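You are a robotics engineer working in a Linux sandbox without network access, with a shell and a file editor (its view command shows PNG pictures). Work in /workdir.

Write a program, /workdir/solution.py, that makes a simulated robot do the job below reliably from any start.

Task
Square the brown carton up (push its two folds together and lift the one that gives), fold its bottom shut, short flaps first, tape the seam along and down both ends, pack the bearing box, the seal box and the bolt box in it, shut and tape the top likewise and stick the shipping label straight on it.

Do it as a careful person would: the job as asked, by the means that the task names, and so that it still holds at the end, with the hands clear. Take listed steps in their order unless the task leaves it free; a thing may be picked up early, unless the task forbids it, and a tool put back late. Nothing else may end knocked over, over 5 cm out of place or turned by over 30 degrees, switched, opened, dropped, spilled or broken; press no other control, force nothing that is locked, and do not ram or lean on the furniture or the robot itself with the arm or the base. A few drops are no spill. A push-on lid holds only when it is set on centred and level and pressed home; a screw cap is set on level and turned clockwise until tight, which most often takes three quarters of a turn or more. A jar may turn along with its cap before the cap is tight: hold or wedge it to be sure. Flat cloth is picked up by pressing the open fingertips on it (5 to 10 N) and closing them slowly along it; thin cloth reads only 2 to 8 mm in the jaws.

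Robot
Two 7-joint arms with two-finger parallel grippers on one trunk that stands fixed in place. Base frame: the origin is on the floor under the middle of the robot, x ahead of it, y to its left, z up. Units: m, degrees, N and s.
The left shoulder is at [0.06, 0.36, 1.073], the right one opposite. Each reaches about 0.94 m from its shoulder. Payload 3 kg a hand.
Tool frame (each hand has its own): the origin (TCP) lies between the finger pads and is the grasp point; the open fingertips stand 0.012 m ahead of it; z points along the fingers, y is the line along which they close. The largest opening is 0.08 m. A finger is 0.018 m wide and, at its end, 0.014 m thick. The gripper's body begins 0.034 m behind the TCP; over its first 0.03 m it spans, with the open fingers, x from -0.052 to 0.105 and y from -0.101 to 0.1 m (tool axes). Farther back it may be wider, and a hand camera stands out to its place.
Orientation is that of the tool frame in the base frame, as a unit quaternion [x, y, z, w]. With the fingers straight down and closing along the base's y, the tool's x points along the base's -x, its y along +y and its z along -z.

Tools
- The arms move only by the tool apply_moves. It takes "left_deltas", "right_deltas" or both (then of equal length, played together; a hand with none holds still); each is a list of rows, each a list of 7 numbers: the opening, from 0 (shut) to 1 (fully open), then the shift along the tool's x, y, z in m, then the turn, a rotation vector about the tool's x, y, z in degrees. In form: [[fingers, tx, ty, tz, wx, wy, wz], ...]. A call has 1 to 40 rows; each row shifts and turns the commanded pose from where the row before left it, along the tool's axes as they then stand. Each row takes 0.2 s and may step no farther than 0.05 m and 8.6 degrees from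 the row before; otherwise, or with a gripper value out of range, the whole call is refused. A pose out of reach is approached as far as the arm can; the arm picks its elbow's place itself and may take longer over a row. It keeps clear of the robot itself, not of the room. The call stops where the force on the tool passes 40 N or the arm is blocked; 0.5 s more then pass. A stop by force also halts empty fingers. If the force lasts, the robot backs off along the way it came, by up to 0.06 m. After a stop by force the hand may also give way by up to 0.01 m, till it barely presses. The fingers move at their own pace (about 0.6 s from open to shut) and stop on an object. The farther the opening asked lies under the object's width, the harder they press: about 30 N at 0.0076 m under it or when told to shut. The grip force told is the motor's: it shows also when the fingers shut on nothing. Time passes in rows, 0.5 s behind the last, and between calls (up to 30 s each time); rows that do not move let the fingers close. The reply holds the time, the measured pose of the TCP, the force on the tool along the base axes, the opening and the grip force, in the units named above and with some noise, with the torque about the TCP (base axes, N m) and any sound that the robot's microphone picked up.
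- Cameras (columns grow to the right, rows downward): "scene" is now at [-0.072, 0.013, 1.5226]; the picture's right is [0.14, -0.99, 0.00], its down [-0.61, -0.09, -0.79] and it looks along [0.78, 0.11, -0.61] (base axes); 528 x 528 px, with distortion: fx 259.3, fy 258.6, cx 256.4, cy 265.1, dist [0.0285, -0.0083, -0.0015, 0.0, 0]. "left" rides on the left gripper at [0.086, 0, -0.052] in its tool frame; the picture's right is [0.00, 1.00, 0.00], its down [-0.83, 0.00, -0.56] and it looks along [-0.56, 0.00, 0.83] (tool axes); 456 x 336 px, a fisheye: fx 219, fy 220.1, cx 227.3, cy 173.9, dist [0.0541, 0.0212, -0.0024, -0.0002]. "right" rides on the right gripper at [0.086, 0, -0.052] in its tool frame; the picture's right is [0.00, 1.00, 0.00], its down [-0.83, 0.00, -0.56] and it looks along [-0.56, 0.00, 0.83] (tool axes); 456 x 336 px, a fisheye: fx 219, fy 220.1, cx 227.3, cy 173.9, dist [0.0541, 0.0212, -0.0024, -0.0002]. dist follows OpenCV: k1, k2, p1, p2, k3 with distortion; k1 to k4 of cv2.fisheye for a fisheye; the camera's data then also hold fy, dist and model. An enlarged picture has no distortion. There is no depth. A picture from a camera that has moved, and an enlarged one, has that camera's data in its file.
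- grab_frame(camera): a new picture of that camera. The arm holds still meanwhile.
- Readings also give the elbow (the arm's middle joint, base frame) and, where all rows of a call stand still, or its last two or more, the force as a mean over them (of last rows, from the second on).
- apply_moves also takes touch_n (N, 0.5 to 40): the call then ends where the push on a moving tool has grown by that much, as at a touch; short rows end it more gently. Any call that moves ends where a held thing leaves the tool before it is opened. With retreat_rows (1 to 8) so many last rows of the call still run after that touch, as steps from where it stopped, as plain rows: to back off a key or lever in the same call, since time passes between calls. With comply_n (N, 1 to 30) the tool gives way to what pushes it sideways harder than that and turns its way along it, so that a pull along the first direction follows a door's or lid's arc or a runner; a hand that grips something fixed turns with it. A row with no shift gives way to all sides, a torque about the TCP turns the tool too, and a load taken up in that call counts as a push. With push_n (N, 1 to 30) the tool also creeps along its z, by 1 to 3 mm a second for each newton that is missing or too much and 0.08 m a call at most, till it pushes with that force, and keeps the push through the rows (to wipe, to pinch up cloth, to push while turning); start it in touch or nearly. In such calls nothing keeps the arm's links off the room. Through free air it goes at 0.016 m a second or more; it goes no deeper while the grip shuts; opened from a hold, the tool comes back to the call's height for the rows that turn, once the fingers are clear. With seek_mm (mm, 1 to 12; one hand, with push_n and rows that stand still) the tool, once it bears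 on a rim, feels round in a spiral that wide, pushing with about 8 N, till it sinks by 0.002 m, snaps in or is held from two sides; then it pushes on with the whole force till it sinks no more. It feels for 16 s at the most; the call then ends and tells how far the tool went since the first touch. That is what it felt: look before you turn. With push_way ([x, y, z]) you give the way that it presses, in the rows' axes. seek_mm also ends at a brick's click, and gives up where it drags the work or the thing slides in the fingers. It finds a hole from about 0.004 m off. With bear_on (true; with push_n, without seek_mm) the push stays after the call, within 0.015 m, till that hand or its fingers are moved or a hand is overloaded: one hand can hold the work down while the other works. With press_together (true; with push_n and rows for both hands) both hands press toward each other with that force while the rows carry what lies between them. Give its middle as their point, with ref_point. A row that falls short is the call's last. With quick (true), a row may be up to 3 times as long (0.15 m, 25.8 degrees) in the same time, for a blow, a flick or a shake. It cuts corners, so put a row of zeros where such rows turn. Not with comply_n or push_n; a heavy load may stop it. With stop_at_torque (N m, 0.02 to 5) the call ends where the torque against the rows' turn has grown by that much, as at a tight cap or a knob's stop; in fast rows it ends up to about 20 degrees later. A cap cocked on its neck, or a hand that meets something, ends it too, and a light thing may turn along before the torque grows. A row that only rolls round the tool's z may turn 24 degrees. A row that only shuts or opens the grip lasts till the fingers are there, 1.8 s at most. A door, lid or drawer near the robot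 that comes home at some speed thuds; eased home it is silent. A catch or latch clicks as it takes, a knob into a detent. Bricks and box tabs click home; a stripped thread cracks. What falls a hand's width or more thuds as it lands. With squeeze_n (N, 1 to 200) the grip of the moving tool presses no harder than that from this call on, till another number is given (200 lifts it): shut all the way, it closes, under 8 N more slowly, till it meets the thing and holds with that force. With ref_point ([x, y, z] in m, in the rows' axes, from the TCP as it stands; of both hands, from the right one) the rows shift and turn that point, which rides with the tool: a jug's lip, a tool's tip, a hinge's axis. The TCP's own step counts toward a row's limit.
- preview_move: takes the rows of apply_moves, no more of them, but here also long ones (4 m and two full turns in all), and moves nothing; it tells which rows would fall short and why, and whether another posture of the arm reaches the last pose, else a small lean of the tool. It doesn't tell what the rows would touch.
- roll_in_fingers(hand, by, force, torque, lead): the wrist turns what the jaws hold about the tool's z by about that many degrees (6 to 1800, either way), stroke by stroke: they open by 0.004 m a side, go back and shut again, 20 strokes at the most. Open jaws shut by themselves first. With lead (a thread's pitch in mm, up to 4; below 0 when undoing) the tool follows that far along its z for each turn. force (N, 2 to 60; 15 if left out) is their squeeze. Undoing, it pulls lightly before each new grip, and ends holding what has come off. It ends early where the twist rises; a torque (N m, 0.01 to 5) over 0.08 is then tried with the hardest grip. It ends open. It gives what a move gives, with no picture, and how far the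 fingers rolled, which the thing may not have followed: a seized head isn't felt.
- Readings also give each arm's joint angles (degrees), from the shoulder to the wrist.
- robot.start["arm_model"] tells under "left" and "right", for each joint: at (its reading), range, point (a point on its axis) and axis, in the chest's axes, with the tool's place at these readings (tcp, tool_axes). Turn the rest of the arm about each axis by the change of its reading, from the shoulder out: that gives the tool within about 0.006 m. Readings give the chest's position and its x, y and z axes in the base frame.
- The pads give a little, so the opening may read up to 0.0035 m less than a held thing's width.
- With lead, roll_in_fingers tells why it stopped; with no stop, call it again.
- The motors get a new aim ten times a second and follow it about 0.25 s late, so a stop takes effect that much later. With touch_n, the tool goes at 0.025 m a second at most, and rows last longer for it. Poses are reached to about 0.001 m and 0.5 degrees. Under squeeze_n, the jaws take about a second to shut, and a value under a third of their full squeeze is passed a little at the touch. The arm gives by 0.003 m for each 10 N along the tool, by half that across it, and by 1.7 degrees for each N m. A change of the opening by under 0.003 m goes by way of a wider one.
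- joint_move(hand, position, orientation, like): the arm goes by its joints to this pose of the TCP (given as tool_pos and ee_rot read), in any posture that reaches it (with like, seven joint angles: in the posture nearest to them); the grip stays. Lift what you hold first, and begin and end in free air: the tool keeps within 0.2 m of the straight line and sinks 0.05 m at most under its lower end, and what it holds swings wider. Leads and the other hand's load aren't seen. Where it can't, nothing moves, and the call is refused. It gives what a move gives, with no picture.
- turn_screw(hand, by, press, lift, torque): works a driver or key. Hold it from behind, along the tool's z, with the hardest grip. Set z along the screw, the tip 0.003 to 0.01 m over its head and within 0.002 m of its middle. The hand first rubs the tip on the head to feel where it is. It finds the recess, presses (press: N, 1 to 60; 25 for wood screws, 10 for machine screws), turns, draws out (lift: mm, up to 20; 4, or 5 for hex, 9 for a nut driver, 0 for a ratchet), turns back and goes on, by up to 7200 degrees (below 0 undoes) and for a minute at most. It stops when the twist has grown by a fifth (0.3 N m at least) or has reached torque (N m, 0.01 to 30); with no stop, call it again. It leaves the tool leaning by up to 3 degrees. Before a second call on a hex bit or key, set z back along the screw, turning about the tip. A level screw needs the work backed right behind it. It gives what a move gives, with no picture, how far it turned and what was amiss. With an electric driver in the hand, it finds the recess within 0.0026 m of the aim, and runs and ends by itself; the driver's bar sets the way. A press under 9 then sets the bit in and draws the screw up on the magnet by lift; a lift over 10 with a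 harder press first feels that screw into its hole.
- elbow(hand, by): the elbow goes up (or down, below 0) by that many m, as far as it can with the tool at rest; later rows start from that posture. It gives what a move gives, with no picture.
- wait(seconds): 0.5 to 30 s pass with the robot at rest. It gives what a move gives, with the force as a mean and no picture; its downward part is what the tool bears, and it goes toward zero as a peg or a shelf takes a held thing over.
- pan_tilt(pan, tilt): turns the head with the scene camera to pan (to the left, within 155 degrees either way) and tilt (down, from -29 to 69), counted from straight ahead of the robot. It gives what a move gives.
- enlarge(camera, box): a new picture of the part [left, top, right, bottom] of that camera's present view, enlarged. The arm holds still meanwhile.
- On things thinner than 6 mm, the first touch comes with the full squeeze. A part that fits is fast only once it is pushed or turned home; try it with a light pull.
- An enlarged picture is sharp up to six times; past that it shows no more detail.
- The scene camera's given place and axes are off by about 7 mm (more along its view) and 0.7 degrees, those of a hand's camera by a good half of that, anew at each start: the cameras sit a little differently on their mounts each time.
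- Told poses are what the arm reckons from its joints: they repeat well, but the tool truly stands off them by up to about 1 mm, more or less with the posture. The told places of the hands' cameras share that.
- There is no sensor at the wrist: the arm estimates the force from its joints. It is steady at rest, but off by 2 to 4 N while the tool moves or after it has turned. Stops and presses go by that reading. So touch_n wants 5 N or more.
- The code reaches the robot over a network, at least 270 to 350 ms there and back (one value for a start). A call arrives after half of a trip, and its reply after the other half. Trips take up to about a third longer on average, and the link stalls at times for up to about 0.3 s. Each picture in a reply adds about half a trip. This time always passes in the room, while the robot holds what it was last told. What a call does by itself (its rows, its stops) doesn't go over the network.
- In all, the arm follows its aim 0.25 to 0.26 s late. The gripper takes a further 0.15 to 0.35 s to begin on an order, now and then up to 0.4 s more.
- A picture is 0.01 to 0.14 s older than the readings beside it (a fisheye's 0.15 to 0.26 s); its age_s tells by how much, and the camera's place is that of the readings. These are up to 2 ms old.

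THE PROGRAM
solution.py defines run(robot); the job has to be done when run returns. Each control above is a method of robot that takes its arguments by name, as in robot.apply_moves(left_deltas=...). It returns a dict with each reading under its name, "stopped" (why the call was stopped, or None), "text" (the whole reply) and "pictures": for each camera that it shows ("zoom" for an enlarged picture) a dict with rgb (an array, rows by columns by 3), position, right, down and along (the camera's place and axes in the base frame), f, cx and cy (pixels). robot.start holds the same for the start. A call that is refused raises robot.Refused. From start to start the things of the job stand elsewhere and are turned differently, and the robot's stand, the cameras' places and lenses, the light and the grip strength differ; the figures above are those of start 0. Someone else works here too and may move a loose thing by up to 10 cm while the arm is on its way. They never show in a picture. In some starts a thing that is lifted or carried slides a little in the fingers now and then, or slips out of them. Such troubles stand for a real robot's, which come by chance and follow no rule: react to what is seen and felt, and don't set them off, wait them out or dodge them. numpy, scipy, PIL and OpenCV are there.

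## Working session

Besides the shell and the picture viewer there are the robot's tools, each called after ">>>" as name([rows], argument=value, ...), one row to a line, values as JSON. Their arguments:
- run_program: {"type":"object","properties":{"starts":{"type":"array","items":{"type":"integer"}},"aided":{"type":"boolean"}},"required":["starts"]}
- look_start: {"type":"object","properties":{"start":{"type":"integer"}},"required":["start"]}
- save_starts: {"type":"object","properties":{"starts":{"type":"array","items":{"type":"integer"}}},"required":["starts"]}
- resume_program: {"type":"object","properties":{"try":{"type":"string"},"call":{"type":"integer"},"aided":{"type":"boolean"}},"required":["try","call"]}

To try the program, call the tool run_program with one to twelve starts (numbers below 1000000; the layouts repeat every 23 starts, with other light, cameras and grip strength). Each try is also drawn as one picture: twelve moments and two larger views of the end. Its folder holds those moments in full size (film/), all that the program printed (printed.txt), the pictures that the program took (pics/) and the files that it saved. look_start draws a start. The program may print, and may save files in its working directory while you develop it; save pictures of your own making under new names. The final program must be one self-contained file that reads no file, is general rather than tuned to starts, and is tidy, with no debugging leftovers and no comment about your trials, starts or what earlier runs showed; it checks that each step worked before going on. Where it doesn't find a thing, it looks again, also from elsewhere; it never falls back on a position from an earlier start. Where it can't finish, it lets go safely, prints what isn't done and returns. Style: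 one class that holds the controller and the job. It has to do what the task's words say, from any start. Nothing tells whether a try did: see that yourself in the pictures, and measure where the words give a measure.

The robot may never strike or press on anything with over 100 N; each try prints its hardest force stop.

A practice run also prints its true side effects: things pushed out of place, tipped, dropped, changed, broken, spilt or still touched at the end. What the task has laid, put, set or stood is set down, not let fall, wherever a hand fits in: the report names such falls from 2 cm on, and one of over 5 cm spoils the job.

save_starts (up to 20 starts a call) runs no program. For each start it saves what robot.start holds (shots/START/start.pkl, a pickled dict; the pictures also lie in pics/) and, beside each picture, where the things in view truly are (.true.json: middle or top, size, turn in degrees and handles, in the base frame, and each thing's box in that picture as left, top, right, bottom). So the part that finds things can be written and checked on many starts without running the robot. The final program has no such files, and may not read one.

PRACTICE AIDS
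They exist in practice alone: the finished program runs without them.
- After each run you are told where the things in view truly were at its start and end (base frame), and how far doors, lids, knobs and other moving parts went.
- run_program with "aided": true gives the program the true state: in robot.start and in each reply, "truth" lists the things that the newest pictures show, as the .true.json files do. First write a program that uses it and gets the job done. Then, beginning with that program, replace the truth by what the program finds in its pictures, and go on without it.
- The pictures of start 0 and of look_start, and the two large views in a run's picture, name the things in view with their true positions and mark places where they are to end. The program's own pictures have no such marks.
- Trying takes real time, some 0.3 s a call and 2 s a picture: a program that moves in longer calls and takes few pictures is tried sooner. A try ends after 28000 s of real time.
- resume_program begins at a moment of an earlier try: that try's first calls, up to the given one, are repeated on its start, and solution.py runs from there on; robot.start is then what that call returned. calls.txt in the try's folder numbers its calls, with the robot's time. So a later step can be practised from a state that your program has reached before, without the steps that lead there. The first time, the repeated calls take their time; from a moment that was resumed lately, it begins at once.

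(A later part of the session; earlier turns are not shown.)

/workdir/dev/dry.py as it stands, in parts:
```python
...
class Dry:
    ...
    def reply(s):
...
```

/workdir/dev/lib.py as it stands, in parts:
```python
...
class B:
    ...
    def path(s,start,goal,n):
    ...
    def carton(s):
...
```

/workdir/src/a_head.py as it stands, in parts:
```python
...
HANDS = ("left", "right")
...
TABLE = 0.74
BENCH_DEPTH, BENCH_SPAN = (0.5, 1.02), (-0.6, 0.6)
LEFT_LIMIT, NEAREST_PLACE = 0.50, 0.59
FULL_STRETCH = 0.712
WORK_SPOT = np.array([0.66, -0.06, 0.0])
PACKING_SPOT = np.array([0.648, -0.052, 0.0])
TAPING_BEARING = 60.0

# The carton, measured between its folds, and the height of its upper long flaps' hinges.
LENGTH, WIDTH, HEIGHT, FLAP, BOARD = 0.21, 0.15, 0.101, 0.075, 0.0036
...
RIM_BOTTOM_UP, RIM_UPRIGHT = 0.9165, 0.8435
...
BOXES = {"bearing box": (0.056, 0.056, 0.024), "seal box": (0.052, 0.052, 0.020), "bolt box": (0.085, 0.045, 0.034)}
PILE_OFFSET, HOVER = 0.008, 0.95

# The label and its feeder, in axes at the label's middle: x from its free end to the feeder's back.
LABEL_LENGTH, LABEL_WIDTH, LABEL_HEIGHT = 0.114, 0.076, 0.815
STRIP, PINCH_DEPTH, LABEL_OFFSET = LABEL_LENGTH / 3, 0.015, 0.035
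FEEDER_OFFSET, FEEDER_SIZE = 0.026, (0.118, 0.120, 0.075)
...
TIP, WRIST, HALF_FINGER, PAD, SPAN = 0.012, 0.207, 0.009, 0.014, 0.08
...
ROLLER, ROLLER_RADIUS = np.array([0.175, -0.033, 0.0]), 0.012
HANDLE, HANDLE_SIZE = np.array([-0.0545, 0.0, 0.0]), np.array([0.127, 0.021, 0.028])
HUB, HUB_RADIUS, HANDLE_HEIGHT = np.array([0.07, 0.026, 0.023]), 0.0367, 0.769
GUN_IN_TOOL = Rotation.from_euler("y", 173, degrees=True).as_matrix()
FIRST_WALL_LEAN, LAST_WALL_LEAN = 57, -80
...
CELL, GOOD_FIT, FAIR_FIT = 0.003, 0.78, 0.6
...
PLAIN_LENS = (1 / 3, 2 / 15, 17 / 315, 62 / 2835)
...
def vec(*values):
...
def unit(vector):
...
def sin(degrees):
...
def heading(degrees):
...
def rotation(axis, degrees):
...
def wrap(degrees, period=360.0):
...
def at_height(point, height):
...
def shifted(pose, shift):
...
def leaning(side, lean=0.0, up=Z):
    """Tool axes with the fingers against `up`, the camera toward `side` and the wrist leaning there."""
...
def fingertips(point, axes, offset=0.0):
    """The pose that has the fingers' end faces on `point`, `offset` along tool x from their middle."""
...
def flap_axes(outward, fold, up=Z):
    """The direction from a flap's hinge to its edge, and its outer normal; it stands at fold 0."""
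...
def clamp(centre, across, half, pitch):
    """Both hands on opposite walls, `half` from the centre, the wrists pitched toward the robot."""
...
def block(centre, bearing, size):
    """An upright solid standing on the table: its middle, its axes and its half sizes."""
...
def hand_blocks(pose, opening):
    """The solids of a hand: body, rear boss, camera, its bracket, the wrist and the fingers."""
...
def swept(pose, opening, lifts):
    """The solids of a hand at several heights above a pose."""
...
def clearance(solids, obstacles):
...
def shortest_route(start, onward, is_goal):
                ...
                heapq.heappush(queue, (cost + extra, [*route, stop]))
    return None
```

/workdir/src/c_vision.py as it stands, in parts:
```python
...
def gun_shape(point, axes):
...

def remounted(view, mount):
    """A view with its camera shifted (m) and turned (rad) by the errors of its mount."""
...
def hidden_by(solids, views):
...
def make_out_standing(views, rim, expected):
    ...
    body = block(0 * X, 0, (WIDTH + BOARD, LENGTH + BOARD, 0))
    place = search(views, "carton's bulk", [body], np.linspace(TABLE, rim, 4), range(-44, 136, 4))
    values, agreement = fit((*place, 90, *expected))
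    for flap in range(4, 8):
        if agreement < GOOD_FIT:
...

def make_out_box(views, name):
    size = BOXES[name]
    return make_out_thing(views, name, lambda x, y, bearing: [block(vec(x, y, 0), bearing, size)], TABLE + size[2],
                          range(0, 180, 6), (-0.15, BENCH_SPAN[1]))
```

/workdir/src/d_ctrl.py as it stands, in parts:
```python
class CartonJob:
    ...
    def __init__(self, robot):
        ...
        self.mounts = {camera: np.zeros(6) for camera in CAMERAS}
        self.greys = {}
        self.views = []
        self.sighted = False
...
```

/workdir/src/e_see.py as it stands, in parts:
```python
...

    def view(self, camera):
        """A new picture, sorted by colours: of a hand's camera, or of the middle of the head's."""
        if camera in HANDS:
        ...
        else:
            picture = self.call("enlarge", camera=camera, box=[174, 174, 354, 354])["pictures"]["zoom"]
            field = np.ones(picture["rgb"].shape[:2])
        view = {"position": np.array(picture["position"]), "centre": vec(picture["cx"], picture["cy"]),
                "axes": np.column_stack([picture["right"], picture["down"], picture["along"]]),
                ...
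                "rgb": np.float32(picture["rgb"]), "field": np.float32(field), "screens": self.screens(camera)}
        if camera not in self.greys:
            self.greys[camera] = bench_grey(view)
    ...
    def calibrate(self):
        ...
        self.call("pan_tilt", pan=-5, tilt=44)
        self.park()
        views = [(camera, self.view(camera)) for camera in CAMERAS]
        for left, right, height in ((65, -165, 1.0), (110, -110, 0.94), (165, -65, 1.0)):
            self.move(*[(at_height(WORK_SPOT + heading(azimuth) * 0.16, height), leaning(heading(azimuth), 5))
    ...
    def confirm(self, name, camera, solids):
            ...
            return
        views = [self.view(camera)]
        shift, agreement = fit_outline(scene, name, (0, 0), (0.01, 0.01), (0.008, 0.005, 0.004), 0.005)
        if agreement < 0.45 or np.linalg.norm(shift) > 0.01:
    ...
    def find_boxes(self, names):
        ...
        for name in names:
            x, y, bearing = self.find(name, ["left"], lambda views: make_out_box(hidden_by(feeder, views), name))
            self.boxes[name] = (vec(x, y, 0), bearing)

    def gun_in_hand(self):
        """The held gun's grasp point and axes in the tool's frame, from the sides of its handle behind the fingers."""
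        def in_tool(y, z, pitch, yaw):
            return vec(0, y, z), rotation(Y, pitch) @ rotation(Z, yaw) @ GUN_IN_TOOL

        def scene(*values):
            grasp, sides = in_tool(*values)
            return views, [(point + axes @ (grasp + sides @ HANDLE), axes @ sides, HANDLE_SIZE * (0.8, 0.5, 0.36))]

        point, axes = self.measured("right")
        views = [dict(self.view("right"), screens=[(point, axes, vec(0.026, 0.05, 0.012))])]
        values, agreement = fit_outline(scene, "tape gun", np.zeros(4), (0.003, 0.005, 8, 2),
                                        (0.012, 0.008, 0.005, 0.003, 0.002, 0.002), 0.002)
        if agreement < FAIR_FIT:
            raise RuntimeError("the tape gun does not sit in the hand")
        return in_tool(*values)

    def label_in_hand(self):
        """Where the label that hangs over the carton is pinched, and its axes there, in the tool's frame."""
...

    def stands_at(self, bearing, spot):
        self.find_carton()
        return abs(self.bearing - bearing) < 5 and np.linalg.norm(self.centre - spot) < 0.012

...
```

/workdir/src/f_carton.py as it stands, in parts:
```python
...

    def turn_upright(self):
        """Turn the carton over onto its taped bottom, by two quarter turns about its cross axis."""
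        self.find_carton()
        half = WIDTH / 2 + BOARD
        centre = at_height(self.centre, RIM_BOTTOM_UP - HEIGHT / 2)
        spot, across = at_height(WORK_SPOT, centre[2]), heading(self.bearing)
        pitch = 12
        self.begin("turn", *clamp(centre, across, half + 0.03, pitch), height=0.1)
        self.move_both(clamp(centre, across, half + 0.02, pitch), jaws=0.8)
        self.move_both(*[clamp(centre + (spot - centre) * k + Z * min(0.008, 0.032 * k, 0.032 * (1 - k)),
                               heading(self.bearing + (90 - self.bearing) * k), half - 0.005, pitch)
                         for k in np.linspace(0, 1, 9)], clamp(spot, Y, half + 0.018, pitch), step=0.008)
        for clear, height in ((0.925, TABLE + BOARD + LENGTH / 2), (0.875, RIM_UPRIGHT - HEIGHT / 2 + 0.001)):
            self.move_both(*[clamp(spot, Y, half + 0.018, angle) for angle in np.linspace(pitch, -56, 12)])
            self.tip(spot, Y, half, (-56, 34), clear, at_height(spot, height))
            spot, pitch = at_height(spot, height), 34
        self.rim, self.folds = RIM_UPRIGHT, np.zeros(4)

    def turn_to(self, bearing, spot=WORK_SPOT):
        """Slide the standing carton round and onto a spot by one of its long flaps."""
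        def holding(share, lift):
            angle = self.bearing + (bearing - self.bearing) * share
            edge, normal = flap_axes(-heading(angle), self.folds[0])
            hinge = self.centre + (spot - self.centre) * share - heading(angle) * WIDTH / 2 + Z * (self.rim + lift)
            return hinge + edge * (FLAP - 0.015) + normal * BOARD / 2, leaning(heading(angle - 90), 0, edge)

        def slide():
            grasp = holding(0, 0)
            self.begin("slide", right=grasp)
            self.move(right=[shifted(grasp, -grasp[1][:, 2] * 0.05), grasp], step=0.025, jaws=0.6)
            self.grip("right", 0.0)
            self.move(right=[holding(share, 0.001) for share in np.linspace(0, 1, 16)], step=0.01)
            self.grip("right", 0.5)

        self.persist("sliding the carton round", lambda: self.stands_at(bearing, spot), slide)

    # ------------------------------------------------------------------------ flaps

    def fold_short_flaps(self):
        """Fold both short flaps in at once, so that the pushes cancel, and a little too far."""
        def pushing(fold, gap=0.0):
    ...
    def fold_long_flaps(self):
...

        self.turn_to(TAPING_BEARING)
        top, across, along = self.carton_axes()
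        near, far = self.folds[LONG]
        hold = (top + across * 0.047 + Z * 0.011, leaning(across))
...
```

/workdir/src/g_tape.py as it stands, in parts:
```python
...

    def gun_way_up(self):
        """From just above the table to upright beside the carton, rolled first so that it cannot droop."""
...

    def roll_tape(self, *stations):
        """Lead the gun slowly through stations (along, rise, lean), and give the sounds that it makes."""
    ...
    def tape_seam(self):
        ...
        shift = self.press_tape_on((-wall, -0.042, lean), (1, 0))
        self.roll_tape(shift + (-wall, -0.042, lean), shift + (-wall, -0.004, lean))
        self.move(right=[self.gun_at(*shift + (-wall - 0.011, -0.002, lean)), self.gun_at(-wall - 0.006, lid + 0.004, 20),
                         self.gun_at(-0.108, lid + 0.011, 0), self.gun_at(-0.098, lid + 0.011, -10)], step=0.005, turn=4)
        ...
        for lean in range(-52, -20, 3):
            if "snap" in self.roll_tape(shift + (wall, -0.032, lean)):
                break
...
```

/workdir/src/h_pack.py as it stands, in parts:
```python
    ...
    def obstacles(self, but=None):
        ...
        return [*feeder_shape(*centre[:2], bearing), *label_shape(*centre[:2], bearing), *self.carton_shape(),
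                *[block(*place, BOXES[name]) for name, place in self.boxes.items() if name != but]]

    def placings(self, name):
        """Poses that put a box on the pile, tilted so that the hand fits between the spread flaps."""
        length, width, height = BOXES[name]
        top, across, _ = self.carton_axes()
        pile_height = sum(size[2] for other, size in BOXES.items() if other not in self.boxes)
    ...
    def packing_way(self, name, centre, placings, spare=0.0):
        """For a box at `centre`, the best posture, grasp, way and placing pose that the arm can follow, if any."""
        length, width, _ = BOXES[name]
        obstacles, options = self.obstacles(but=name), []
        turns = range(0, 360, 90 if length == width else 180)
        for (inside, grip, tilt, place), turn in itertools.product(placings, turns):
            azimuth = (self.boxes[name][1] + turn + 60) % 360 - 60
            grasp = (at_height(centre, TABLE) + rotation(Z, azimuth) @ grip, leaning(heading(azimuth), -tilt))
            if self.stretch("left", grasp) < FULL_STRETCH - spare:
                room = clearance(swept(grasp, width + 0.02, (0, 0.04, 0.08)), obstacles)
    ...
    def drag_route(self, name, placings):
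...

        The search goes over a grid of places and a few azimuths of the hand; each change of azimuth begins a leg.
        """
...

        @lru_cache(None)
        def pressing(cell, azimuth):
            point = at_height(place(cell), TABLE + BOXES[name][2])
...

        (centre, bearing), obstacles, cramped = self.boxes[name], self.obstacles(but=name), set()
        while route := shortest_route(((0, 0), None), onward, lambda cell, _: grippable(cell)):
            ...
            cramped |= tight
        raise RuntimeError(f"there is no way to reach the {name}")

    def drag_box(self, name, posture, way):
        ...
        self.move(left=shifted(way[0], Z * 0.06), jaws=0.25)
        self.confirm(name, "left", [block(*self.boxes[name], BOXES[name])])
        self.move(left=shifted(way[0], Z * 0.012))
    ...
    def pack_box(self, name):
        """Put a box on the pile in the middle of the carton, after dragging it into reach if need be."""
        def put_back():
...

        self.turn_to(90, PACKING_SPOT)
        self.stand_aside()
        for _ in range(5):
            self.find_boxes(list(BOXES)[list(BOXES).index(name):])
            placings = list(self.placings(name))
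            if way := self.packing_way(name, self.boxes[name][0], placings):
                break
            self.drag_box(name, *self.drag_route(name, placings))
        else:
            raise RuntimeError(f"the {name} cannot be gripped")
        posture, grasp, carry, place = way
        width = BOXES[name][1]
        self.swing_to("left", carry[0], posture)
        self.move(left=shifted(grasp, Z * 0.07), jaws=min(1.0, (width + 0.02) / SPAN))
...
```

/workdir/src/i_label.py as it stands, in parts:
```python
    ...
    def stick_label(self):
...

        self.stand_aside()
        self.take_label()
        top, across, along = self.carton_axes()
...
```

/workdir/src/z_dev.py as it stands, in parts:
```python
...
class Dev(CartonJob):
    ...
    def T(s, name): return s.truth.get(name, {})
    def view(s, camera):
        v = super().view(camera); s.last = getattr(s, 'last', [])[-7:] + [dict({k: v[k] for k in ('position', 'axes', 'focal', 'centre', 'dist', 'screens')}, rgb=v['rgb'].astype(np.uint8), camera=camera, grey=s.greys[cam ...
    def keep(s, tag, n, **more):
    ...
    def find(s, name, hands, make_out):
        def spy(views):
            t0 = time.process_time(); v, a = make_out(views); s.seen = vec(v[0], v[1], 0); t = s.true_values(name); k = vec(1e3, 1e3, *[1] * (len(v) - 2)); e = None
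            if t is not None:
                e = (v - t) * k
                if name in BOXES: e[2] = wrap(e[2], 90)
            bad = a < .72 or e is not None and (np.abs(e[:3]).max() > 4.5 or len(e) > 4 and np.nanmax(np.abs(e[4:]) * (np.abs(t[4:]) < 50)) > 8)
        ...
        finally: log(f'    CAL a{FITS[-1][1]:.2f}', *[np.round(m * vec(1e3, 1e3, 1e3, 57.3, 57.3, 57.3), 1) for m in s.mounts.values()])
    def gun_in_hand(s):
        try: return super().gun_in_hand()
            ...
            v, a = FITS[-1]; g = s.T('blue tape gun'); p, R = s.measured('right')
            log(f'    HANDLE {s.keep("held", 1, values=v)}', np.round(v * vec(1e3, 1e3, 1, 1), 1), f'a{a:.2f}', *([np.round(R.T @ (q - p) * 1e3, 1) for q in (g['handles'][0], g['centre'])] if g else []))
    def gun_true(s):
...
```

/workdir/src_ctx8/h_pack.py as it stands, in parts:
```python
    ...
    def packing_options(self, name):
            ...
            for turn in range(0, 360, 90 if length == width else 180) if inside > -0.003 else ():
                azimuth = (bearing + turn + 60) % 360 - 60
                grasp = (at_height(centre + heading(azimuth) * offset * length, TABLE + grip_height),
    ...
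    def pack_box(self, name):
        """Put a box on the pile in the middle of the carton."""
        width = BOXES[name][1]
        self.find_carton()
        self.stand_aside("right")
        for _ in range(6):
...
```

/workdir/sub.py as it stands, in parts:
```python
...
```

View /tmp/m.png

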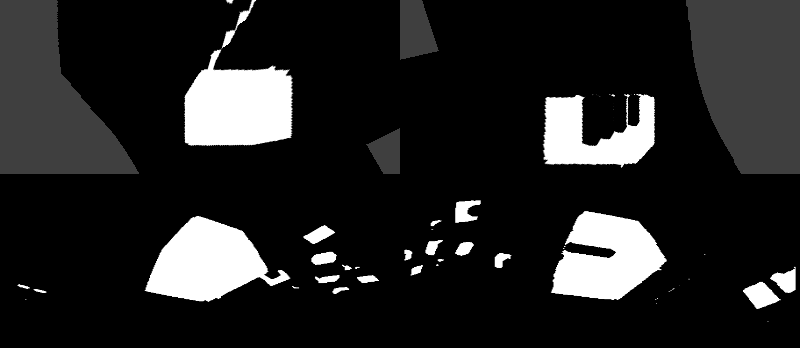

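```bash
cd /workdir && cp -r src /tmp/src_063 && cat > /tmp/e.py <<'E'
from sub import *
# --- standing search from each view as well
sub('c_vision','''    place = search(views, "carton's bulk", [body], np.linspace(TABLE, rim, 4), range(-44, 136, 4))
    values, agreement = fit((*place, 90, *expected))
''','''    places = (search(chosen, "carton's bulk", [body], np.linspace(TABLE, rim, 4), range(-44, 136, 4))
              for count in range(len(views), 0, -1) for chosen in itertools.combinations(views, count))
    values, agreement = best_fit(fit((*place, 90, *expected)) for place in places)
''')
# --- boxes may lie on their side
between('c_vision','def make_out_box','@@END','''def make_out_box(views, name):
    """A box's x, y, bearing and sizes, as it stands upright or lies on its side."""
    def fit(size):
        values, agreement = make_out_thing(views, name, lambda x, y, bearing: [block(vec(x, y, 0), bearing, size)],
                                           TABLE + size[2], range(0, 180, 6), (-0.15, BENCH_SPAN[1]))
        return vec(*values, *size), agreement

    length, width, height = BOXES[name]
    return best_fit(fit(size) for size in ((length, width, height), (length, height, width)))
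''') if False else None
s=open('src/c_vision.py').read(); s=s[:s.index('def make_out_box')]+'''def make_out_box(views, name):
    """A box's x, y, bearing and sizes, as it stands upright or lies on its side."""
    def fit(size):
        values, agreement = make_out_thing(views, name, lambda x, y, bearing: [block(vec(x, y, 0), bearing, size)],
                                           TABLE + size[2], range(0, 180, 6), (-0.15, BENCH_SPAN[1]))
        return vec(*values, *size), agreement

    length, width, height = BOXES[name]
    return best_fit(fit(size) for size in ((length, width, height), (length, height, width)))
'''; open('src/c_vision.py','w').write(s)
sub('e_see','''            x, y, bearing = self.find(name, ["left"], lambda views: make_out_box(hidden_by(feeder, views), name))
            self.boxes[name] = (vec(x, y, 0), bearing)
''','''            x, y, bearing, *size = self.find(name, ["left"], lambda views: make_out_box(hidden_by(feeder, views), name))
            self.boxes[name] = (vec(x, y, 0), bearing, size)
''')
sub('h_pack','*[block(*place, BOXES[name]) for name, place in self.boxes.items() if name != but]]','*[block(*box) for name, box in self.boxes.items() if name != but]]')
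sub('h_pack','        length, width, height = BOXES[name]\n','        length, width, height = self.boxes[name][2]\n')
sub('h_pack','        length, width, _ = BOXES[name]\n','        _, bearing, (length, width, _) = self.boxes[name]\n')
sub('h_pack','(self.boxes[name][1] + turn + 60)','(bearing + turn + 60)')
sub('h_pack','< FULL_STRETCH - spare:','< FULL_STRETCH - 2 * spare:')
sub('h_pack','[block(*self.boxes[name], BOXES[name])]','[block(*self.boxes[name])]',0)
sub('h_pack','        width = BOXES[name][1]\n','        _, width, _ = self.boxes[name][2]\n')
between('h_pack','        The search goes over a grid','        @lru_cache(None)\n        def grippable','''        The search goes over a grid of places and a few stances of the hand; each change of stance begins a leg.
        """
        def place(cell):
            return centre + vec(*cell, 0) * 0.015

        @lru_cache(None)
        def pressing(cell, stance):
            (azimuth, sign), point = stance, at_height(place(cell), TABLE + size[2])
            free = clearance([block(point, bearing, size)], obstacles) > 0.006
            if cell != (0, 0) and not (free and point[0] > NEAREST_PLACE and 0 < point[1] < LEFT_LIMIT - 0.05):
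                return None
            poses = (fingertips(point, leaning(heading(azimuth), sign * lean), sign * HALF_FINGER)
                     for lean in range(1, 60 if sign < 0 else 30, 2))
            near = itertools.islice((pose for pose in poses if self.stretch("left", pose) < FULL_STRETCH - 0.001), 0, 18, 3)
            return next((pose for pose in near if clearance(hand_blocks(pose, 0.02), obstacles) > 0), None)

        def onward(cell, stance):
            steps = [(math.hypot(x, y), ((cell[0] + x, cell[1] + y), stance))
                     for x, y in itertools.product((-1, 0, 1), repeat=2)] if stance else []
            turns = [(12 + abs(other[0]) / 20, (cell, other)) for other in DRAGGING_STANCES]
            return [(cost, stop) for cost, stop in steps + turns if stop not in cramped and pressing(*stop)]

''')
sub('h_pack','(centre, bearing), obstacles, cramped','(centre, bearing, size), obstacles, cramped')
sub('h_pack','        raise RuntimeError(f"there is no way to reach the {name}")\n','        return None\n')
sub('h_pack','''        self.turn_to(90, PACKING_SPOT)
        self.stand_aside()
        for _ in range(5):
''','''        for _ in range(5):
            if self.parked >= {"right"}:
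                self.turn_to(90, PACKING_SPOT)
                self.stand_aside()
''')
sub('h_pack','''            self.drag_box(name, *self.drag_route(name, placings))
''','''            if route := self.drag_route(name, placings):
                self.drag_box(name, *route)
            else:
                self.turn_to(90, PACKING_SPOT + Y * 0.07)
''')
sub('h_pack','''        """Put a box on the pile in the middle of the carton, after dragging it into reach if need be."""''','''        """Put a box on the pile in the middle of the carton.

        A box that cannot be gripped where it is gets dragged, or pushed out from under a flap by the carton itself.
        """''')
sub('h_pack','''            if self.parked >= {"right"}:''','''            if "right" in self.parked:''')
sub('a_head','''PILE_OFFSET, HOVER = 0.008, 0.95
''','''PILE_OFFSET, HOVER = 0.008, 0.95

# How the hand may stand on a box to drag it: the azimuth of its camera, and whether it leans toward it or away.
DRAGGING_STANCES = ((-35, -1), (-15, -1), (0, -1), (15, -1), (50, -1), (90, -1), (50, 1), (90, 1), (130, 1))
''')
# --- the head's picture is cut out round its target
sub('e_see','''    def view(self, camera):
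        """A new picture, sorted by colours: of a hand's camera, or of the middle of the head's."""''','''    def view(self, camera, target=at_height(WORK_SPOT, RIM_UPRIGHT)):
        """A new picture, sorted by colours: of a hand's camera, or of the head's round a target."""''')
sub('e_see','''            picture = self.call("enlarge", camera=camera, box=[174, 174, 354, 354])["pictures"]["zoom"]
''','''            column, row = np.clip(project(self.head, target), 90, 437).astype(int).tolist()
            box = [column - 90, row - 90, column + 90, row + 90]
            picture = self.call("enlarge", camera=camera, box=box)["pictures"]["zoom"]
''')
between('e_see','        view = {"position"','        if camera not in self.greys','''        view = dict(optics(picture, picture["dist"] if camera in HANDS else PLAIN_LENS),
                    rgb=np.float32(picture["rgb"]), field=np.float32(field), screens=self.screens(camera))
''')
sub('c_vision','def remounted(view, mount):','''def optics(picture, lens):
    """The place, the axes and the lens of the camera that took a picture."""
    return {"position": np.array(picture["position"]),
            "axes": np.column_stack([picture["right"], picture["down"], picture["along"]]),
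            "focal": vec(picture["f"], picture.get("fy", picture["f"])),
            "centre": vec(picture["cx"], picture["cy"]), "dist": lens}


def remounted(view, mount):''')
sub('e_see','''        self.park()
        views = [(camera''','''        self.park()
        self.head = optics(self.call("grab_frame", camera="scene")["pictures"]["scene"], PLAIN_LENS)
        views = [(camera''')
sub('d_ctrl','        self.greys = {}\n','        self.head = None\n        self.greys = {}\n')
sub('e_see','        views = [self.view(camera)]\n        shift','        views = [self.view(camera, np.mean([middle for middle, _, _ in solids], axis=0))]\n        shift')
between('e_see','    def gun_in_hand','    def label_in_hand','''    def gun_in_hand(self):
        """The held gun's grasp point and axes in the tool's frame, from the head's view of its handle."""
        def in_tool(x, z, pitch):
            return vec(x, 0, z), rotation(Y, pitch) @ GUN_IN_TOOL

        def scene(*values):
            grasp, sides = in_tool(*values)
            return views, gun_shape(point + axes @ grasp, axes @ sides)[:1]

        point, axes = self.measured("right")
        views = [self.view("scene", point)]
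        values, agreement = fit_outline(scene, "tape gun", np.zeros(3), (0.005, 0.005, 8), spacing=0.003)
        if agreement < FAIR_FIT:
            raise RuntimeError("the tape gun does not sit in the hand")
        return in_tool(*values)

''')
# --- sliding a shut carton
between('f_carton','    def turn_upright','    # ------------------------------------------------------------------------ flaps','''    def turn_upright(self):
        """Turn the carton over onto its taped bottom, by two quarter turns about its cross axis."""
        self.find_carton()
        self.slide_between_hands(90, WORK_SPOT)
        half, spot, pitch = WIDTH / 2 + BOARD, at_height(WORK_SPOT, RIM_BOTTOM_UP - HEIGHT / 2), SLIDING_PITCH
        for clear, height in ((0.925, TABLE + BOARD + LENGTH / 2), (0.875, RIM_UPRIGHT - HEIGHT / 2 + 0.001)):
            self.move_both(*[clamp(spot, Y, half + 0.018, angle) for angle in np.linspace(pitch, -56, 12)])
            self.tip(spot, Y, half, (-56, 34), clear, at_height(spot, height))
            spot, pitch = at_height(spot, height), 34
        self.rim, self.folds = RIM_UPRIGHT, np.zeros(4)

    def turn_to(self, bearing, spot=WORK_SPOT):
        """Slide the standing carton round and onto a spot."""
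        self.persist("sliding the carton round", lambda: self.stands_at(bearing, spot),
                     lambda: (self.slide_by_flap if self.folds[0] < 75 else self.slide_between_hands)(bearing, spot))

    def slide_by_flap(self, bearing, spot):
        def holding(share, lift):
            angle = self.bearing + (bearing - self.bearing) * share
            edge, normal = flap_axes(-heading(angle), self.folds[0])
            hinge = self.centre + (spot - self.centre) * share - heading(angle) * WIDTH / 2 + Z * (self.rim + lift)
            return hinge + edge * (FLAP - 0.015) + normal * BOARD / 2, leaning(heading(angle - 90), 0, edge)

        grasp = holding(0, 0)
        self.begin("slide", right=grasp)
        self.move(right=[shifted(grasp, -grasp[1][:, 2] * 0.05), grasp], step=0.025, jaws=0.6)
        self.grip("right", 0.0)
        self.move(right=[holding(share, 0.001) for share in np.linspace(0, 1, 16)], step=0.01)
        self.grip("right", 0.5)

    def slide_between_hands(self, bearing, spot):
        def holding(share, gap):
            height = self.rim - HEIGHT / 2 + min(0.008, 0.032 * share, 0.032 * (1 - share))
            return clamp(at_height(self.centre + (spot - self.centre) * share, height),
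                         heading(self.bearing + (bearing - self.bearing) * share), WIDTH / 2 + BOARD + gap, SLIDING_PITCH)

        self.begin("turn", *holding(0, 0.03), height=0.1)
        self.move_both(holding(0, 0.02), jaws=0.8)
        self.move_both(*[holding(share, -0.005) for share in np.linspace(0, 1, 9)], holding(1, 0.018), step=0.008)

''')
sub('a_head','TAPING_BEARING = 60.0\n','GUN_SPOT = np.array([0.72, -0.36, 0.0])\nTAPING_BEARING, SLIDING_PITCH = 60.0, 12.0\n')
sub('i_label','''        self.stand_aside()
        self.take_label()''','''        self.turn_to(TAPING_BEARING)
        self.stand_aside()
        self.take_label()''')
# --- gun
between('g_tape','    def gun_way_up','    def roll_tape','''    def gun_way_up(self, bearing):
        """From lying at a bearing to upright beside the carton, with the gun's nose kept low over the free bench."""
        def held(bearing, pitch):
            point = at_height(GUN_SPOT, HANDLE_HEIGHT + 0.025 + ROLLER[0] * sin(pitch))
            return point, rotation(Z, bearing) @ rotation(Y, pitch) @ GUN_IN_TOOL.T

        last = self.bearing - 180
        return [*[held(angle, 0) for angle in np.linspace(last + 90 + wrap(bearing - last - 90), last, 4)],
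                *[held(last, pitch) for pitch in (30, 60, 90)], (WORK_SPOT + vec(0.08, -0.18, 1.08), held(last, 90)[1])]

    def take_gun(self):
        point, bearing = self.find_gun()
        grasp = (point, rotation(Z, bearing) @ GUN_IN_TOOL.T)
        if clearance(swept(grasp, SPAN, (0, 0.05, 0.1)), self.carton_shape()) < 0.005:
            self.draw_gun_clear(point)
            return
        self.gun_hold = (np.zeros(3), GUN_IN_TOOL)
        way = [shifted(grasp, Z * 0.22), grasp, shifted(grasp, Z * 0.025), *self.gun_way_up(bearing),
               self.gun_at(-0.135, -0.045, FIRST_WALL_LEAN), self.gun_at(-0.098, 0.012, -10), self.gun_at(0, 0.012, 0),
               self.gun_at(0.1, 0.012, -30), self.gun_at(0.12, -0.005, LAST_WALL_LEAN),
               self.gun_at(0.115, -0.045, LAST_WALL_LEAN)]
        self.swing_to("right", way[0], self.plan("right", way)[0])
        self.move(right=shifted(grasp, Z * 0.08), jaws=0.8)
        self.confirm("tape gun", "right", gun_shape(point, rotation(Z, bearing)))
        self.move(right=grasp, step=0.015)
        if not 0.018 < self.grip("right", 0.0) < 0.028:
            raise RuntimeError("the tape gun's handle is not in the hand")
        self.gun_rest = self.gun_rest or (point, bearing)
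        self.carried = ("right", self.put_gun_back)
        self.move(right=[shifted(grasp, Z * lift) for lift in (0.005, 0.025)], step=0.01)
        self.move(right=self.gun_way_up(bearing), step=0.02, turn=6)
        self.follow_gun()

    def draw_gun_clear(self, point):
        """Draw the lying gun away from the carton under the fingertips, so that the hand fits over it."""
        away = unit(at_height(point - self.centre, 0))
        press = fingertips(point + Z * HANDLE_SIZE[2] / 2, leaning(away, 10), HALF_FINGER)
        way = [shifted(press, away * out + Z * lift) for out, lift in ((0, 0.22), (0, 0.01), (0, -0.003),
                                                                       (0.06, -0.003), (0.06, 0.02))]
        self.swing_to("right", way[0], self.plan("right", way)[0])
        self.move(right=way[1], jaws=0.0)
        self.move(right=way[2:], step=0.005)
        self.park("right")

    def follow_gun(self):
        """Allow for it if the gun has slid in the fingers."""
        point, axes = self.gun_in_hand()
        if np.linalg.norm(point - self.gun_hold[0] + (axes - self.gun_hold[1]) @ ROLLER) > 0.008:
            self.gun_hold = (point, axes)

    def put_gun_back(self):
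        (point, bearing), (hold_point, hold_axes) = self.gun_rest, self.gun_hold
        axes = rotation(Z, bearing) @ hold_axes.T
        rest = (point - axes @ hold_point, axes)
        self.move(right=[shifted(self.aim["right"], Z * 0.12), *self.gun_way_up(bearing)[::-1], shifted(rest, Z * 0.025)],
                  step=0.02, turn=6)
        self.move(right=shifted(rest, Z * 0.002), step=0.005)
        self.grip("right", 0.7)
        self.carried = self.gun_rest = None
        self.move(right=shifted(rest, Z * 0.1))

''')
sub('g_tape','''        self.roll_tape(shift + (-wall, -0.042, lean), shift + (-wall, -0.004, lean))
''','''        if "rip" not in self.roll_tape(shift + (-wall, -0.042, lean), shift + (-wall, -0.004, lean)):
            raise RuntimeError("the tape does not unroll")
''')
sub('g_tape','''            if "snap" in self.roll_tape(shift + (wall, -0.032, lean)):''','''            if "snap" in self.roll_tape(shift + (wall, -0.032, lean)) or np.linalg.norm(self.give("right")) > 0.01:''')
sub('z_dev','''    def view(s, camera):
        v = super().view(camera);''','''    def view(s, camera, *a):
        v = super().view(camera, *a);''')
sub('z_dev',"np.round(v * vec(1e3, 1e3, 1, 1), 1)","np.round(v * vec(1e3, 1e3, 1), 1)")
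sub('z_dev',"e = (v - t) * k\n","e = (v[:len(t)] - t) * k[:len(t)]\n")
sub('z_dev',"k = vec(1e3, 1e3, *[1] * (len(v) - 2))","k = vec(1e3, 1e3, 1, *[1e3 if name in BOXES else 1] * (len(v) - 3))")
E
PYTHONPATH=. python3 /tmp/e.py; cat dry.sh; cat dev/dry*.py | cut -c1-260 | head -70
```

```text
#!/bin/bash
cd /tmp; rm -f log.txt; python3 - "$@" <<'P'
import sys,runpy; sys.path.insert(0,'/workdir/dev'); import dry, numpy as np
G=runpy.run_path('/workdir/solution.py'); Dev=G['Dev']; G=Dev.move.__globals__; globals().update({k:v for k,v in G.items() if k[0]!='_'}); r=dry.Dry(); r.pan_tilt=lambda **k:r.reply()
Dev.give=lambda s,h:np.array([0,.01 if h=='left' else -.01,0])
def pto(s,st,inw): s.roll_tape(np.array(st)+np.array([*inw,0])*0.005); return np.array([*inw,0])*0.005
Dev.press_tape_on=pto; Dev.confirm=lambda *a:None; Dev.view=lambda *a:None; Dev.gun_in_hand=lambda s:s.gun_hold; G["search_lying"]=lambda *a:(.66,0,0); Dev.label_in_hand=lambda s:s.label_hold
def find(s,name,hands,mo):
    if os.environ.get('ALT'):
        it=iter((0,0,0,1)); CartonJob.find(s,name,hands,lambda v:(0,next(it)))
    if name=='carton': return (*s.centre[:2],s.bearing,s.shear,*([] if s.lying else s.folds))
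    return {'tape gun':(.724,-.379,10),'label':(.815,.335,0),'bearing box':(.65,.34,87),'seal box':(.66,.24,87),'bolt box':(.91,.175,87) if not hasattr(s,'dragged') else (.8,.17,87)}[name]
Dev.find=find; G['fit_outline']=lambda *a,**k:(FITS.append((np.ones(21),1)),FITS[-1])[1]
def persist(s,name,done,action,hands=HANDS):
    if name.startswith('squaring'):
        s.centre=vec(.7,0,0); s.bearing=10; s.park(); s.square_up(); s.centre=WORK_SPOT.copy(); s.bearing=0; s.park(); s.square_up(); s.park(); s.square_up(); s.park(); return
    if name.startswith('sliding'):
        c={k:v.cell_contents for k,v in zip(done.__code__.co_freevars,done.__closure__)}
        if not done(): action(); s.centre,s.bearing=c['spot'].copy(),c['bearing']; s.find_carton()
        return
    if name.startswith('packing'): r.held=BOXES[name[12:]][1]
    if not s.lying and hands==HANDS: s.find_carton()
    action(); r.held=.022
    if name.startswith('turning'): s.bearing=90
    if name.startswith('sticking'): s.park()
Dev.persist=persist; db=Dev.drag_box
def drag(s,*a): db(s,*a); s.dragged=1
Dev.drag_box=drag
try: G['run'](r)
finally: print(open('log.txt').read())
P
"""kinematic stand-in for the robot: min-norm tracking + clearances"""
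import sys; sys.path.insert(0,'/workdir/dev')
import numpy as np, pickle
from scipy.spatial.transform import Rotation as Rot
from kin import ARM
HS=('left','right')
def step(arm,q,p,R,its=5):
    for i in range(its):
        a,B,Pt,Ax=arm.fk(q,True)
        e=np.r_[p-a,0.3*Rot.from_matrix(R@B.T).as_rotvec()]
        if np.linalg.norm(e)<2e-5: break
        J=np.vstack([np.cross(Ax,a-Pt).T,0.3*Ax.T]); w=np.ones(7)
        for k in range(3):
            d=np.degrees((J*w).T@np.linalg.solve((J*w)@J.T+1e-4*np.eye(6),e))
            bad=((q+d<arm.rng[:,0])|(q+d>arm.rng[:,1]))&(w>0)
            if not bad.any(): break
            w[bad]=0
        q=np.clip(q+d,arm.rng[:,0],arm.rng[:,1])
    a,B=arm.fk(q)
    return q,np.linalg.norm(p-a)+0.1*Rot.from_matrix(R@B.T).magnitude()
def balls(arm,q):
    p,R,P,Ax=arm.fk(q,True); out=[]
    seg=lambda a,b,r,n:[(*(a+(b-a)*k/(n-1)),r) for k in range(n)]
    out+=seg(P[0],P[2],0.07,4)+seg(P[3],P[4],0.065,7)+[(*P[3],0.09),(*P[6],0.055)]+seg(p-R[:,2]*0.13,p-R[:,2]*0.25,0.05,3)
    out+=seg(p+R@[0,-0.075,-0.065],p+R@[0,0.075,-0.065],0.033,5)+[(*(p+R@[0.09,0,-0.068]),0.024),(*(p+R@[-0.04,0,-0.064]),0.022)]
    g=np.sign(P[0][1]); out+=[(*(P[5]+Ax[4]*b-Ax[5]*a*g),0.056) for b,a in((0,.04),(0,.075),(.07,.06),(.14,.04))]
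    return np.array(out)
class Refused(Exception): pass
class Dry:
    Refused=Refused; held=0.022
    def __init__(s,q=None,start=9):
        st=pickle.load(open(f'/workdir/shots/{start}/start.pkl','rb'))
        s.q={h:np.array(q[h] if q else st[h+'_joint angles'],float) for h in HS}; s.g={h:1 for h in HS}; s.t=0
        s.cmd={h:ARM[h].fk(s.q[h]) for h in HS}; s.reset(); s.start=dict(s.reply(),arm_model=st['arm_model'])
    def reset(s): s.st=dict(lm=999,rm=999,lj=0,rj=0,lq4=999,rq4=999,ely=0,gap=9,err=0,lq6=999,rq6=999)
    def note(s):
        st=s.st
        for h in HS:
            a=ARM[h]; m=np.minimum(s.q[h]-a.rng[:,0],a.rng[:,1]-s.q[h])
            if m.min()<st[h[0]+'m']: st[h[0]+'m']=m.min(); st[h[0]+'j']=m.argmin()+1
            st[h[0]+'q4']=min(st[h[0]+'q4'],s.q[h][3]); st[h[0]+'q6']=min(st[h[0]+'q6'],s.q[h][5])
        st['ely']=max(st['ely'],ARM['left'].fk(s.q['left'],True)[2][3][1])
        a,b=[balls(ARM[h],s.q[h]) for h in HS]
        st['gap']=min(st['gap'],(np.linalg.norm(a[:,None,:3]-b[None,:,:3],axis=2)-a[:,None,3]-b[None,:,3]).min())
    def report(s,tag=''):
        t=s.st; o=f"{tag:14s} marg L{t['lm']:.0f}(j{t['lj']}) R{t['rm']:.0f}(j{t['rj']}) q4 {t['lq4']:.0f}/{t['rq4']:.0f} q6 {t['lq6']:.0f}/{t['rq6']:.0f} ely {t['ely']:.2f} gap {t['gap']*1000:.0f} err {t['err']*1000:.0f} | "+' '.join(str(np.round(s.q[h]).asty
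    def reply(s):
        r={'t':s.t,'stopped':None,'text':'','chest position':[0,0,1.073],'chest axes':np.eye(3).tolist()}
        for h in HS:
            p,R,P,_=ARM[h].fk(s.q[h],True)
            r.update({h+'_tool_pos':p.tolist(),h+'_ee_rot':Rot.from_matrix(R).as_quat().tolist(),h+'_force':[0,0,0],h+'_torque':[0,0,0],h+'_opening':max(s.held,0.08*s.g[h]),h+'_grip_force':0,h+'_joint angles':s.q[h].tolist(),h+'_elbow':P[3].tolist()})
        return r
    def apply_moves(s,left_deltas=None,right_deltas=None,**kw):
        rows={h:d for h,d in zip(HS,(left_deltas,right_deltas)) if d}
        for i in range(len(next(iter(rows.values())))):
            for h,d in rows.items():
                r=d[i]; assert np.linalg.norm(r[1:4])<=0.0501 and np.linalg.norm(r[4:])<=8.61,('row too long',h,i,r)
                p,R=s.cmd[h]; s.cmd[h]=(p+R@r[1:4],R@Rot.from_rotvec(r[4:],degrees=True).as_matrix()); s.g[h]=r[0]
                s.q[h],e=step(ARM[h],s.q[h],*s.cmd[h]); s.st['err']=max(s.st['err'],e)
            s.note(); s.t+=0.2
        s.t+=0.9; return s.reply()
    def wait(s,seconds): s.t+=seconds; return s.reply()
    def elbow(s,hand,by):
        arm=ARM[hand]; z=lambda q:arm.fk(q,True)[2][3][2]; q=s.q[hand]; goal=z(q)+by
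        for k in range(150):
            a,B,Pt,Ax=arm.fk(q,True); n=np.linalg.svd(np.vstack([np.cross(Ax,a-Pt).T,Ax.T]))[2][-1]*2
            if (z(q+n)-z(q))*by<0: n=-n
            q2,e=step(arm,q+n,*s.cmd[hand])
            if (z(q2)-z(q))*np.sign(by)<2e-5 or e>1e-3 or arm.marg(q2)<2: break
            q=q2Traceback (most recent call last):
  File "/tmp/e.py", line 3, in <module>
    sub('c_vision','''    place = search(views, "carton's bulk", [body], np.linspace(TABLE, rim, 4), range(-44, 136, 4))
    ~~~^^^^^^^^^^^^^^^^^^^^^^^^^^^^^^^^^^^^^^^^^^^^^^^^^^^^^^^^^^^^^^^^^^^^^^^^^^^^^^^^^^^^^^^^^^^^^^^^^^^^^^^^^^^^^^^^^
        values, agreement = fit((*place, 90, *expected))
        ^^^^^^^^^^^^^^^^^^^^^^^^^^^^^^^^^^^^^^^^^^^^^^^^
    ...<2 lines>...
        values, agreement = best_fit(fit((*place, 90, *expected)) for place in places)
        ^^^^^^^^^^^^^^^^^^^^^^^^^^^^^^^^^^^^^^^^^^^^^^^^^^^^^^^^^^^^^^^^^^^^^^^^^^^^^^
    ''')
    ^^^^
  File "/workdir/sub.py", line 2, in sub
    t=open('/workdir/src/'+f).read(); assert t.count(a)>=1,(f,a); open('/workdir/src/'+f,'w').write(t.replace(a,b) if n==0 else t.replace(a,b,n))
      ~~~~^^^^^^^^^^^^^^^^^^^
FileNotFoundError: [Errno 2] No such file or directory: '/workdir/src/c_vision'
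```

```bash
cd /workdir && sed -i -E "s/(sub|between)\('([a-z]_[a-z]+)',/\1('\2.py',/" /tmp/e.py && cat >> /tmp/e.py <<'E'
sub('i_label.py','        self.turn_to(TAPING_BEARING)\n','        self.turn_to(TAPING_BEARING, slack=3)\n')
sub('f_carton.py','def turn_to(self, bearing, spot=WORK_SPOT):','def turn_to(self, bearing, spot=WORK_SPOT, slack=1):')
sub('f_carton.py','self.stands_at(bearing, spot),','self.stands_at(bearing, spot, slack),')
sub('e_see.py','def stands_at(self, bearing, spot):','def stands_at(self, bearing, spot, slack):')
sub('e_see.py','< 5 and np.linalg.norm(self.centre - spot) < 0.012','< 5 * slack and np.linalg.norm(self.centre - spot) < 0.012 * slack')
E
PYTHONPATH=. python3 /tmp/e.py && python3 - <<'E'
s=open('/workdir/dry.sh').read()
s=s.replace("'bearing box':(.65,.34,87),'seal box':(.66,.24,87),'bolt box':(.91,.175,87) if not hasattr(s,'dragged') else (.8,.17,87)}[name]","'bearing box':(.65,.34,87),'seal box':(.66,.24,87),'bolt box':(.91,.175,87) if not hasattr(s,'dragged') else (.8,.17,87)}[name]+BOXES.get(name,())")
s=s.replace("r.pan_tilt=lambda **k:r.reply()","r.pan_tilt=lambda **k:r.reply(); r.grab_frame=lambda **k:dict(r.reply(),pictures={'scene':0}); G['optics']=lambda *a:0; Dev.roll_tape=lambda s,*a:CartonJob.roll_tape(s,*a)+['rip']")
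s=s.replace("Dev.give=lambda s,h:np.array([0,.01 if h=='left' else -.01,0])","Dev.give=lambda s,h:np.array([0,.005 if h=='left' else -.005,0])")
s=s.replace("'tape gun':(.724,-.379,10)","'tape gun':eval(os.environ.get('GUN','(.724,-.379,10)'))")
open('/workdir/dry.sh','w').write(s)
E
./build.py && ALL=1 ./dry.sh | awk '/== 3/,/== 5/' | grep -E "take_gun|put_gun|plan|tape_seam|slide_betw|FAIL|HANDS|Error" | cut -c1-175 | head -40
```

```text
      HANDS fold_long_flap:1216 12
      HANDS fold_long_flap:1217 20
      HANDS fold_long_flap:1225 21
      HANDS fold_long_flap:1227 14
      HANDS fold_long_flap:1228 19
    plan right [-14  29  16  89  -9  70  -6] margin 12 cpu 0.3
take_gun:1296        marg L56(j6) R59(j2) q4 117/91 q6 23/55 ely 0.29 gap 182 err 0 | [9,25,27,117,-30,23,27] [-13,40,14,93,-13,55,-4] hh inf
take_gun:1298        marg L56(j6) R50(j2) q4 117/91 q6 23/48 ely 0.29 gap 173 err 0 | [9,25,27,117,-30,23,27] [-12,49,12,91,-14,48,-3] hh inf
take_gun:1299        marg L56(j6) R50(j2) q4 117/91 q6 23/48 ely 0.29 gap 173 err 0 | [9,25,27,117,-30,23,27] [-12,49,12,91,-14,48,-3] hh inf
take_gun:1303        marg L56(j6) R51(j2) q4 117/92 q6 23/49 ely 0.29 gap 173 err 0 | [9,25,27,117,-30,23,27] [-12,46,13,92,-14,50,-3] hh inf
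take_gun:1304        marg L56(j6) R13(j7) q4 117/94 q6 23/31 ely 0.29 gap 147 err 0 | [9,25,27,117,-30,23,27] [-43,30,45,112,102,62,36] hh inf
tape_seam:1360       marg L56(j6) R62(j4) q4 117/112 q6 23/62 ely 0.29 gap 160 err 0 | [9,25,27,117,-30,23,27] [-43,30,45,112,102,62,36] hh inf
tape_seam:1364       marg L56(j6) R16(j7) q4 117/58 q6 23/47 ely 0.29 gap 171 err 0 | [9,25,27,117,-30,23,27] [-16,70,35,58,89,48,103] hh inf
tape_seam:1368       marg L56(j6) R17(j7) q4 117/65 q6 23/46 ely 0.29 gap 83 err 0 | [9,25,27,117,-30,23,27] [-33,30,50,106,110,50,25] hh 108
      HANDS <lambda>:2 15
      HANDS tape_seam:1373 18
tape_seam:1373       marg L39(j2) R44(j5) q4 55/117 q6 24/52 ely 0.42 gap 31 err 0 | [-15,59,57,75,-12,68,-91] [-36,25,55,117,120,52,26] hh 117
tape_seam:1375       marg L38(j2) R44(j5) q4 75/117 q6 64/52 ely 0.37 gap 95 err 0 | [-14,61,56,77,-13,64,-90] [-36,25,55,117,120,52,26] hh 112
tape_seam:1378       marg L38(j2) R9(j5) q4 77/140 q6 64/61 ely 0.37 gap 94 err 0 | [-14,61,56,77,-13,64,-90] [-19,20,64,146,153,61,-85] hh inf
tape_seam:1385       marg L38(j2) R14(j5) q4 77/139 q6 64/54 ely 0.37 gap 103 err 0 | [-14,61,56,77,-13,64,-90] [-43,16,83,145,150,59,-39] hh inf
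tape_seam:1386       marg L40(j2) R14(j5) q4 72/145 q6 68/59 ely 0.37 gap 152 err 0 | [-16,58,57,72,-11,72,-91] [-43,16,83,145,150,59,-39] hh inf
put_gun_back:1328    marg L41(j2) R5(j7) q4 72/92 q6 72/28 ely 0.37 gap 151 err 0 | [-16,58,57,72,-11,72,-91] [-22,48,24,92,-25,52,3] hh inf
put_gun_back:1330    marg L41(j2) R48(j2) q4 72/91 q6 72/51 ely 0.37 gap 280 err 0 | [-16,58,57,72,-11,72,-91] [-21,51,23,91,-26,51,3] hh inf
put_gun_back:1331    marg L41(j2) R48(j2) q4 72/91 q6 72/51 ely 0.37 gap 286 err 0 | [-16,58,57,72,-11,72,-91] [-21,51,23,91,-26,51,3] hh inf
put_gun_back:1333    marg L41(j2) R52(j2) q4 72/92 q6 72/53 ely 0.37 gap 267 err 0 | [-16,58,57,72,-11,72,-91] [-24,41,27,93,-22,59,1] hh inf
slide_between_:1163  marg L55(j2) R36(j4) q4 75/135 q6 87/19 ely 0.25 gap 200 err 0 | [38,44,-36,75,70,87,-133] [68,0,-47,135,85,19,-120] hh inf
slide_between_:1164  marg L44(j2) R40(j4) q4 76/130 q6 79/23 ely 0.23 gap 201 err 0 | [38,55,-32,77,75,79,-142] [63,27,-44,130,119,36,-145] hh inf
slide_between_:1165  marg L44(j2) R45(j4) q4 77/114 q6 51/35 ely 0.21 gap 161 err 0 | [51,38,-33,108,93,52,-140] [49,38,-44,115,92,63,-147] hh inf
```

```bash
cd /workdir && grep -h "plan right" runs/06[23]*/log.txt | cut -c1-70 | awk '{printf "%s; ",$0}' | tr -s ' ' | cut -c1-700; echo; cat > /tmp/g.py <<'E'
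import sys,runpy; sys.path.insert(0,'/workdir/dev'); import dry
G=runpy.run_path('/workdir/solution.py'); G=G['Dev'].move.__globals__; globals().update({k:v for k,v in G.items() if k[0]!='_'})
r=dry.Dry(); s=CartonJob(r); s.bearing=60; s.gun_hold=(np.zeros(3),GUN_IN_TOOL); s.state=dict(s.state); s.state['right_joint angles']=[-14,20,16,100,-9,70,-6]
print(np.array(s.models['right']['range']).tolist())
def up(bearing,spot,steps):
    def held(b,p): return at_height(spot,HANDLE_HEIGHT+.025+ROLLER[0]*sin(p)),rotation(Z,b)@rotation(Y,p)@GUN_IN_TOOL.T
    return [held(bearing,0),*[held(*a) for a in steps],(WORK_SPOT+vec(.08,-.18,1.08),held(-120,90)[1])]
for spot in ((.72,-.36),(.68,-.36),(.76,-.36)):
  for steps in (((-120,0),(-120,30),(-120,60),(-120,90)),((-75,0),(-90,25),(-105,55),(-120,90)),((-50,0),(-75,30),(-100,60),(-120,90)),((-30,0),(-60,30),(-90,60),(-120,90))):
    o=[]
    for rim in (RIM_BOTTOM_UP,RIM_UPRIGHT):
      s.rim=rim
      for x,y,b in ((.724,-.379,10),(.83,-.34,24),(.75,-.39,0),(.72,-.36,-90)):
        grasp=(vec(x,y,HANDLE_HEIGHT),rotation(Z,b)@GUN_IN_TOOL.T); u=up(b,spot,steps)
        way=[shifted(grasp,Z*.22),grasp,*u,s.gun_at(-0.135,-0.045,57),s.gun_at(-0.098,0.012,-10),s.gun_at(0,0.012,0),s.gun_at(0.1,0.012,-30),s.gun_at(0.12,-0.005,-80),s.gun_at(0.115,-0.045,-80),s.gun_at(.12,-.03,-30),s.gun_at(.16,.09,-40),*u[::-1],grasp]
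        q,m=s.plan('right',way); o.append(round(m))
    print(spot,steps[0],o,np.round(q).astype(int))
E
python3 /tmp/g.py
```

```text
 plan right [-10 58 20 41 -17 90 1] margin 15 cpu 0.6; plan right [-6 34 8 80 -6 73 -7] margin 15 cpu 0.5; plan right [-6 34 8 81 -6 72 -8] margin 15 cpu 0.6; plan right [-6 34 8 80 -6 73 -7] margin 17 cpu 0.4; plan right [-29 33 36 90 -19 71 8] margin 14 cpu 0.5; plan right [-27 32 33 90 -18 71 7] margin 15 cpu 0.4; plan right [-28 30 35 93 -18 70 5] margin 14 cpu 0.2; plan right [-14 27 18 94 -9 68 -1] margin 17 cpu 0.5; plan right [-10 59 20 39 -17 91 1] margin 13 cpu 0.5; plan right [-3 58 1 39 -1 90 -4] margin 11 cpu 0.3; plan right [-22 41 31 75 -21 77 4] margin 14 cpu 0.3; plan right [-24 38 31 79 -20 75 4] margin 14 cpu 0.5; plan right [ -2 53 33 55 -28 85 -15] margin 15 cpu 0.5; pla

[[-164.0, 164.0], [-99.0, 99.0], [-164.0, 164.0], [6.0, 174.0], [-164.0, 164.0], [-33.0, 179.0], [-209.0, 119.0]]
(0.72, -0.36) (-120, 0) [11, 0, 11, 11, 10, 0, 10, 10] [ 25  27 -31  97  24  62  75]
(0.72, -0.36) (-75, 0) [13, 0, 12, 12, 13, 0, 14, 14] [-12  24  11  98   3  58  87]
(0.72, -0.36) (-50, 0) [12, 0, 12, 12, 14, 0, 14, 14] [-12  24  11  98   3  58  87]
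(0.72, -0.36) (-30, 0) [12, 0, 13, 12, 14, 0, 14, 14] [-18  25  19  98  -1  58  90]
(0.68, -0.36) (-120, 0) [10, 0, 11, 11, 10, 0, 10, 10] [ 22  27 -28  97  22  61  76]
(0.68, -0.36) (-75, 0) [12, 0, 12, 12, 14, 0, 14, 14] [-12  24  11  98   3  58  87]
(0.68, -0.36) (-50, 0) [12, 0, 12, 12, 14, 0, 14, 14] [-18  25  19  98  -1  58  90]
(0.68, -0.36) (-30, 0) [12, 0, 12, 12, 14, 0, 13, 14] [-18  25  19  98  -1  58  90]
(0.76, -0.36) (-120, 0) [10, 0, 11, 10, 10, 0, 10, 10] [ 25  27 -31  97  24  62  75]
(0.76, -0.36) (-75, 0) [13, 0, 12, 12, 14, 0, 14, 14] [-12  24  11  98   3  58  87]
(0.76, -0.36) (-50, 0) [12, 0, 12, 12, 14, 0, 14, 14] [-12  24  11  98   3  58  87]
(0.76, -0.36) (-30, 0) [12, 0, 12, 12, 14, 0, 14, 14] [-12  24  11  98   3  58  87]
```

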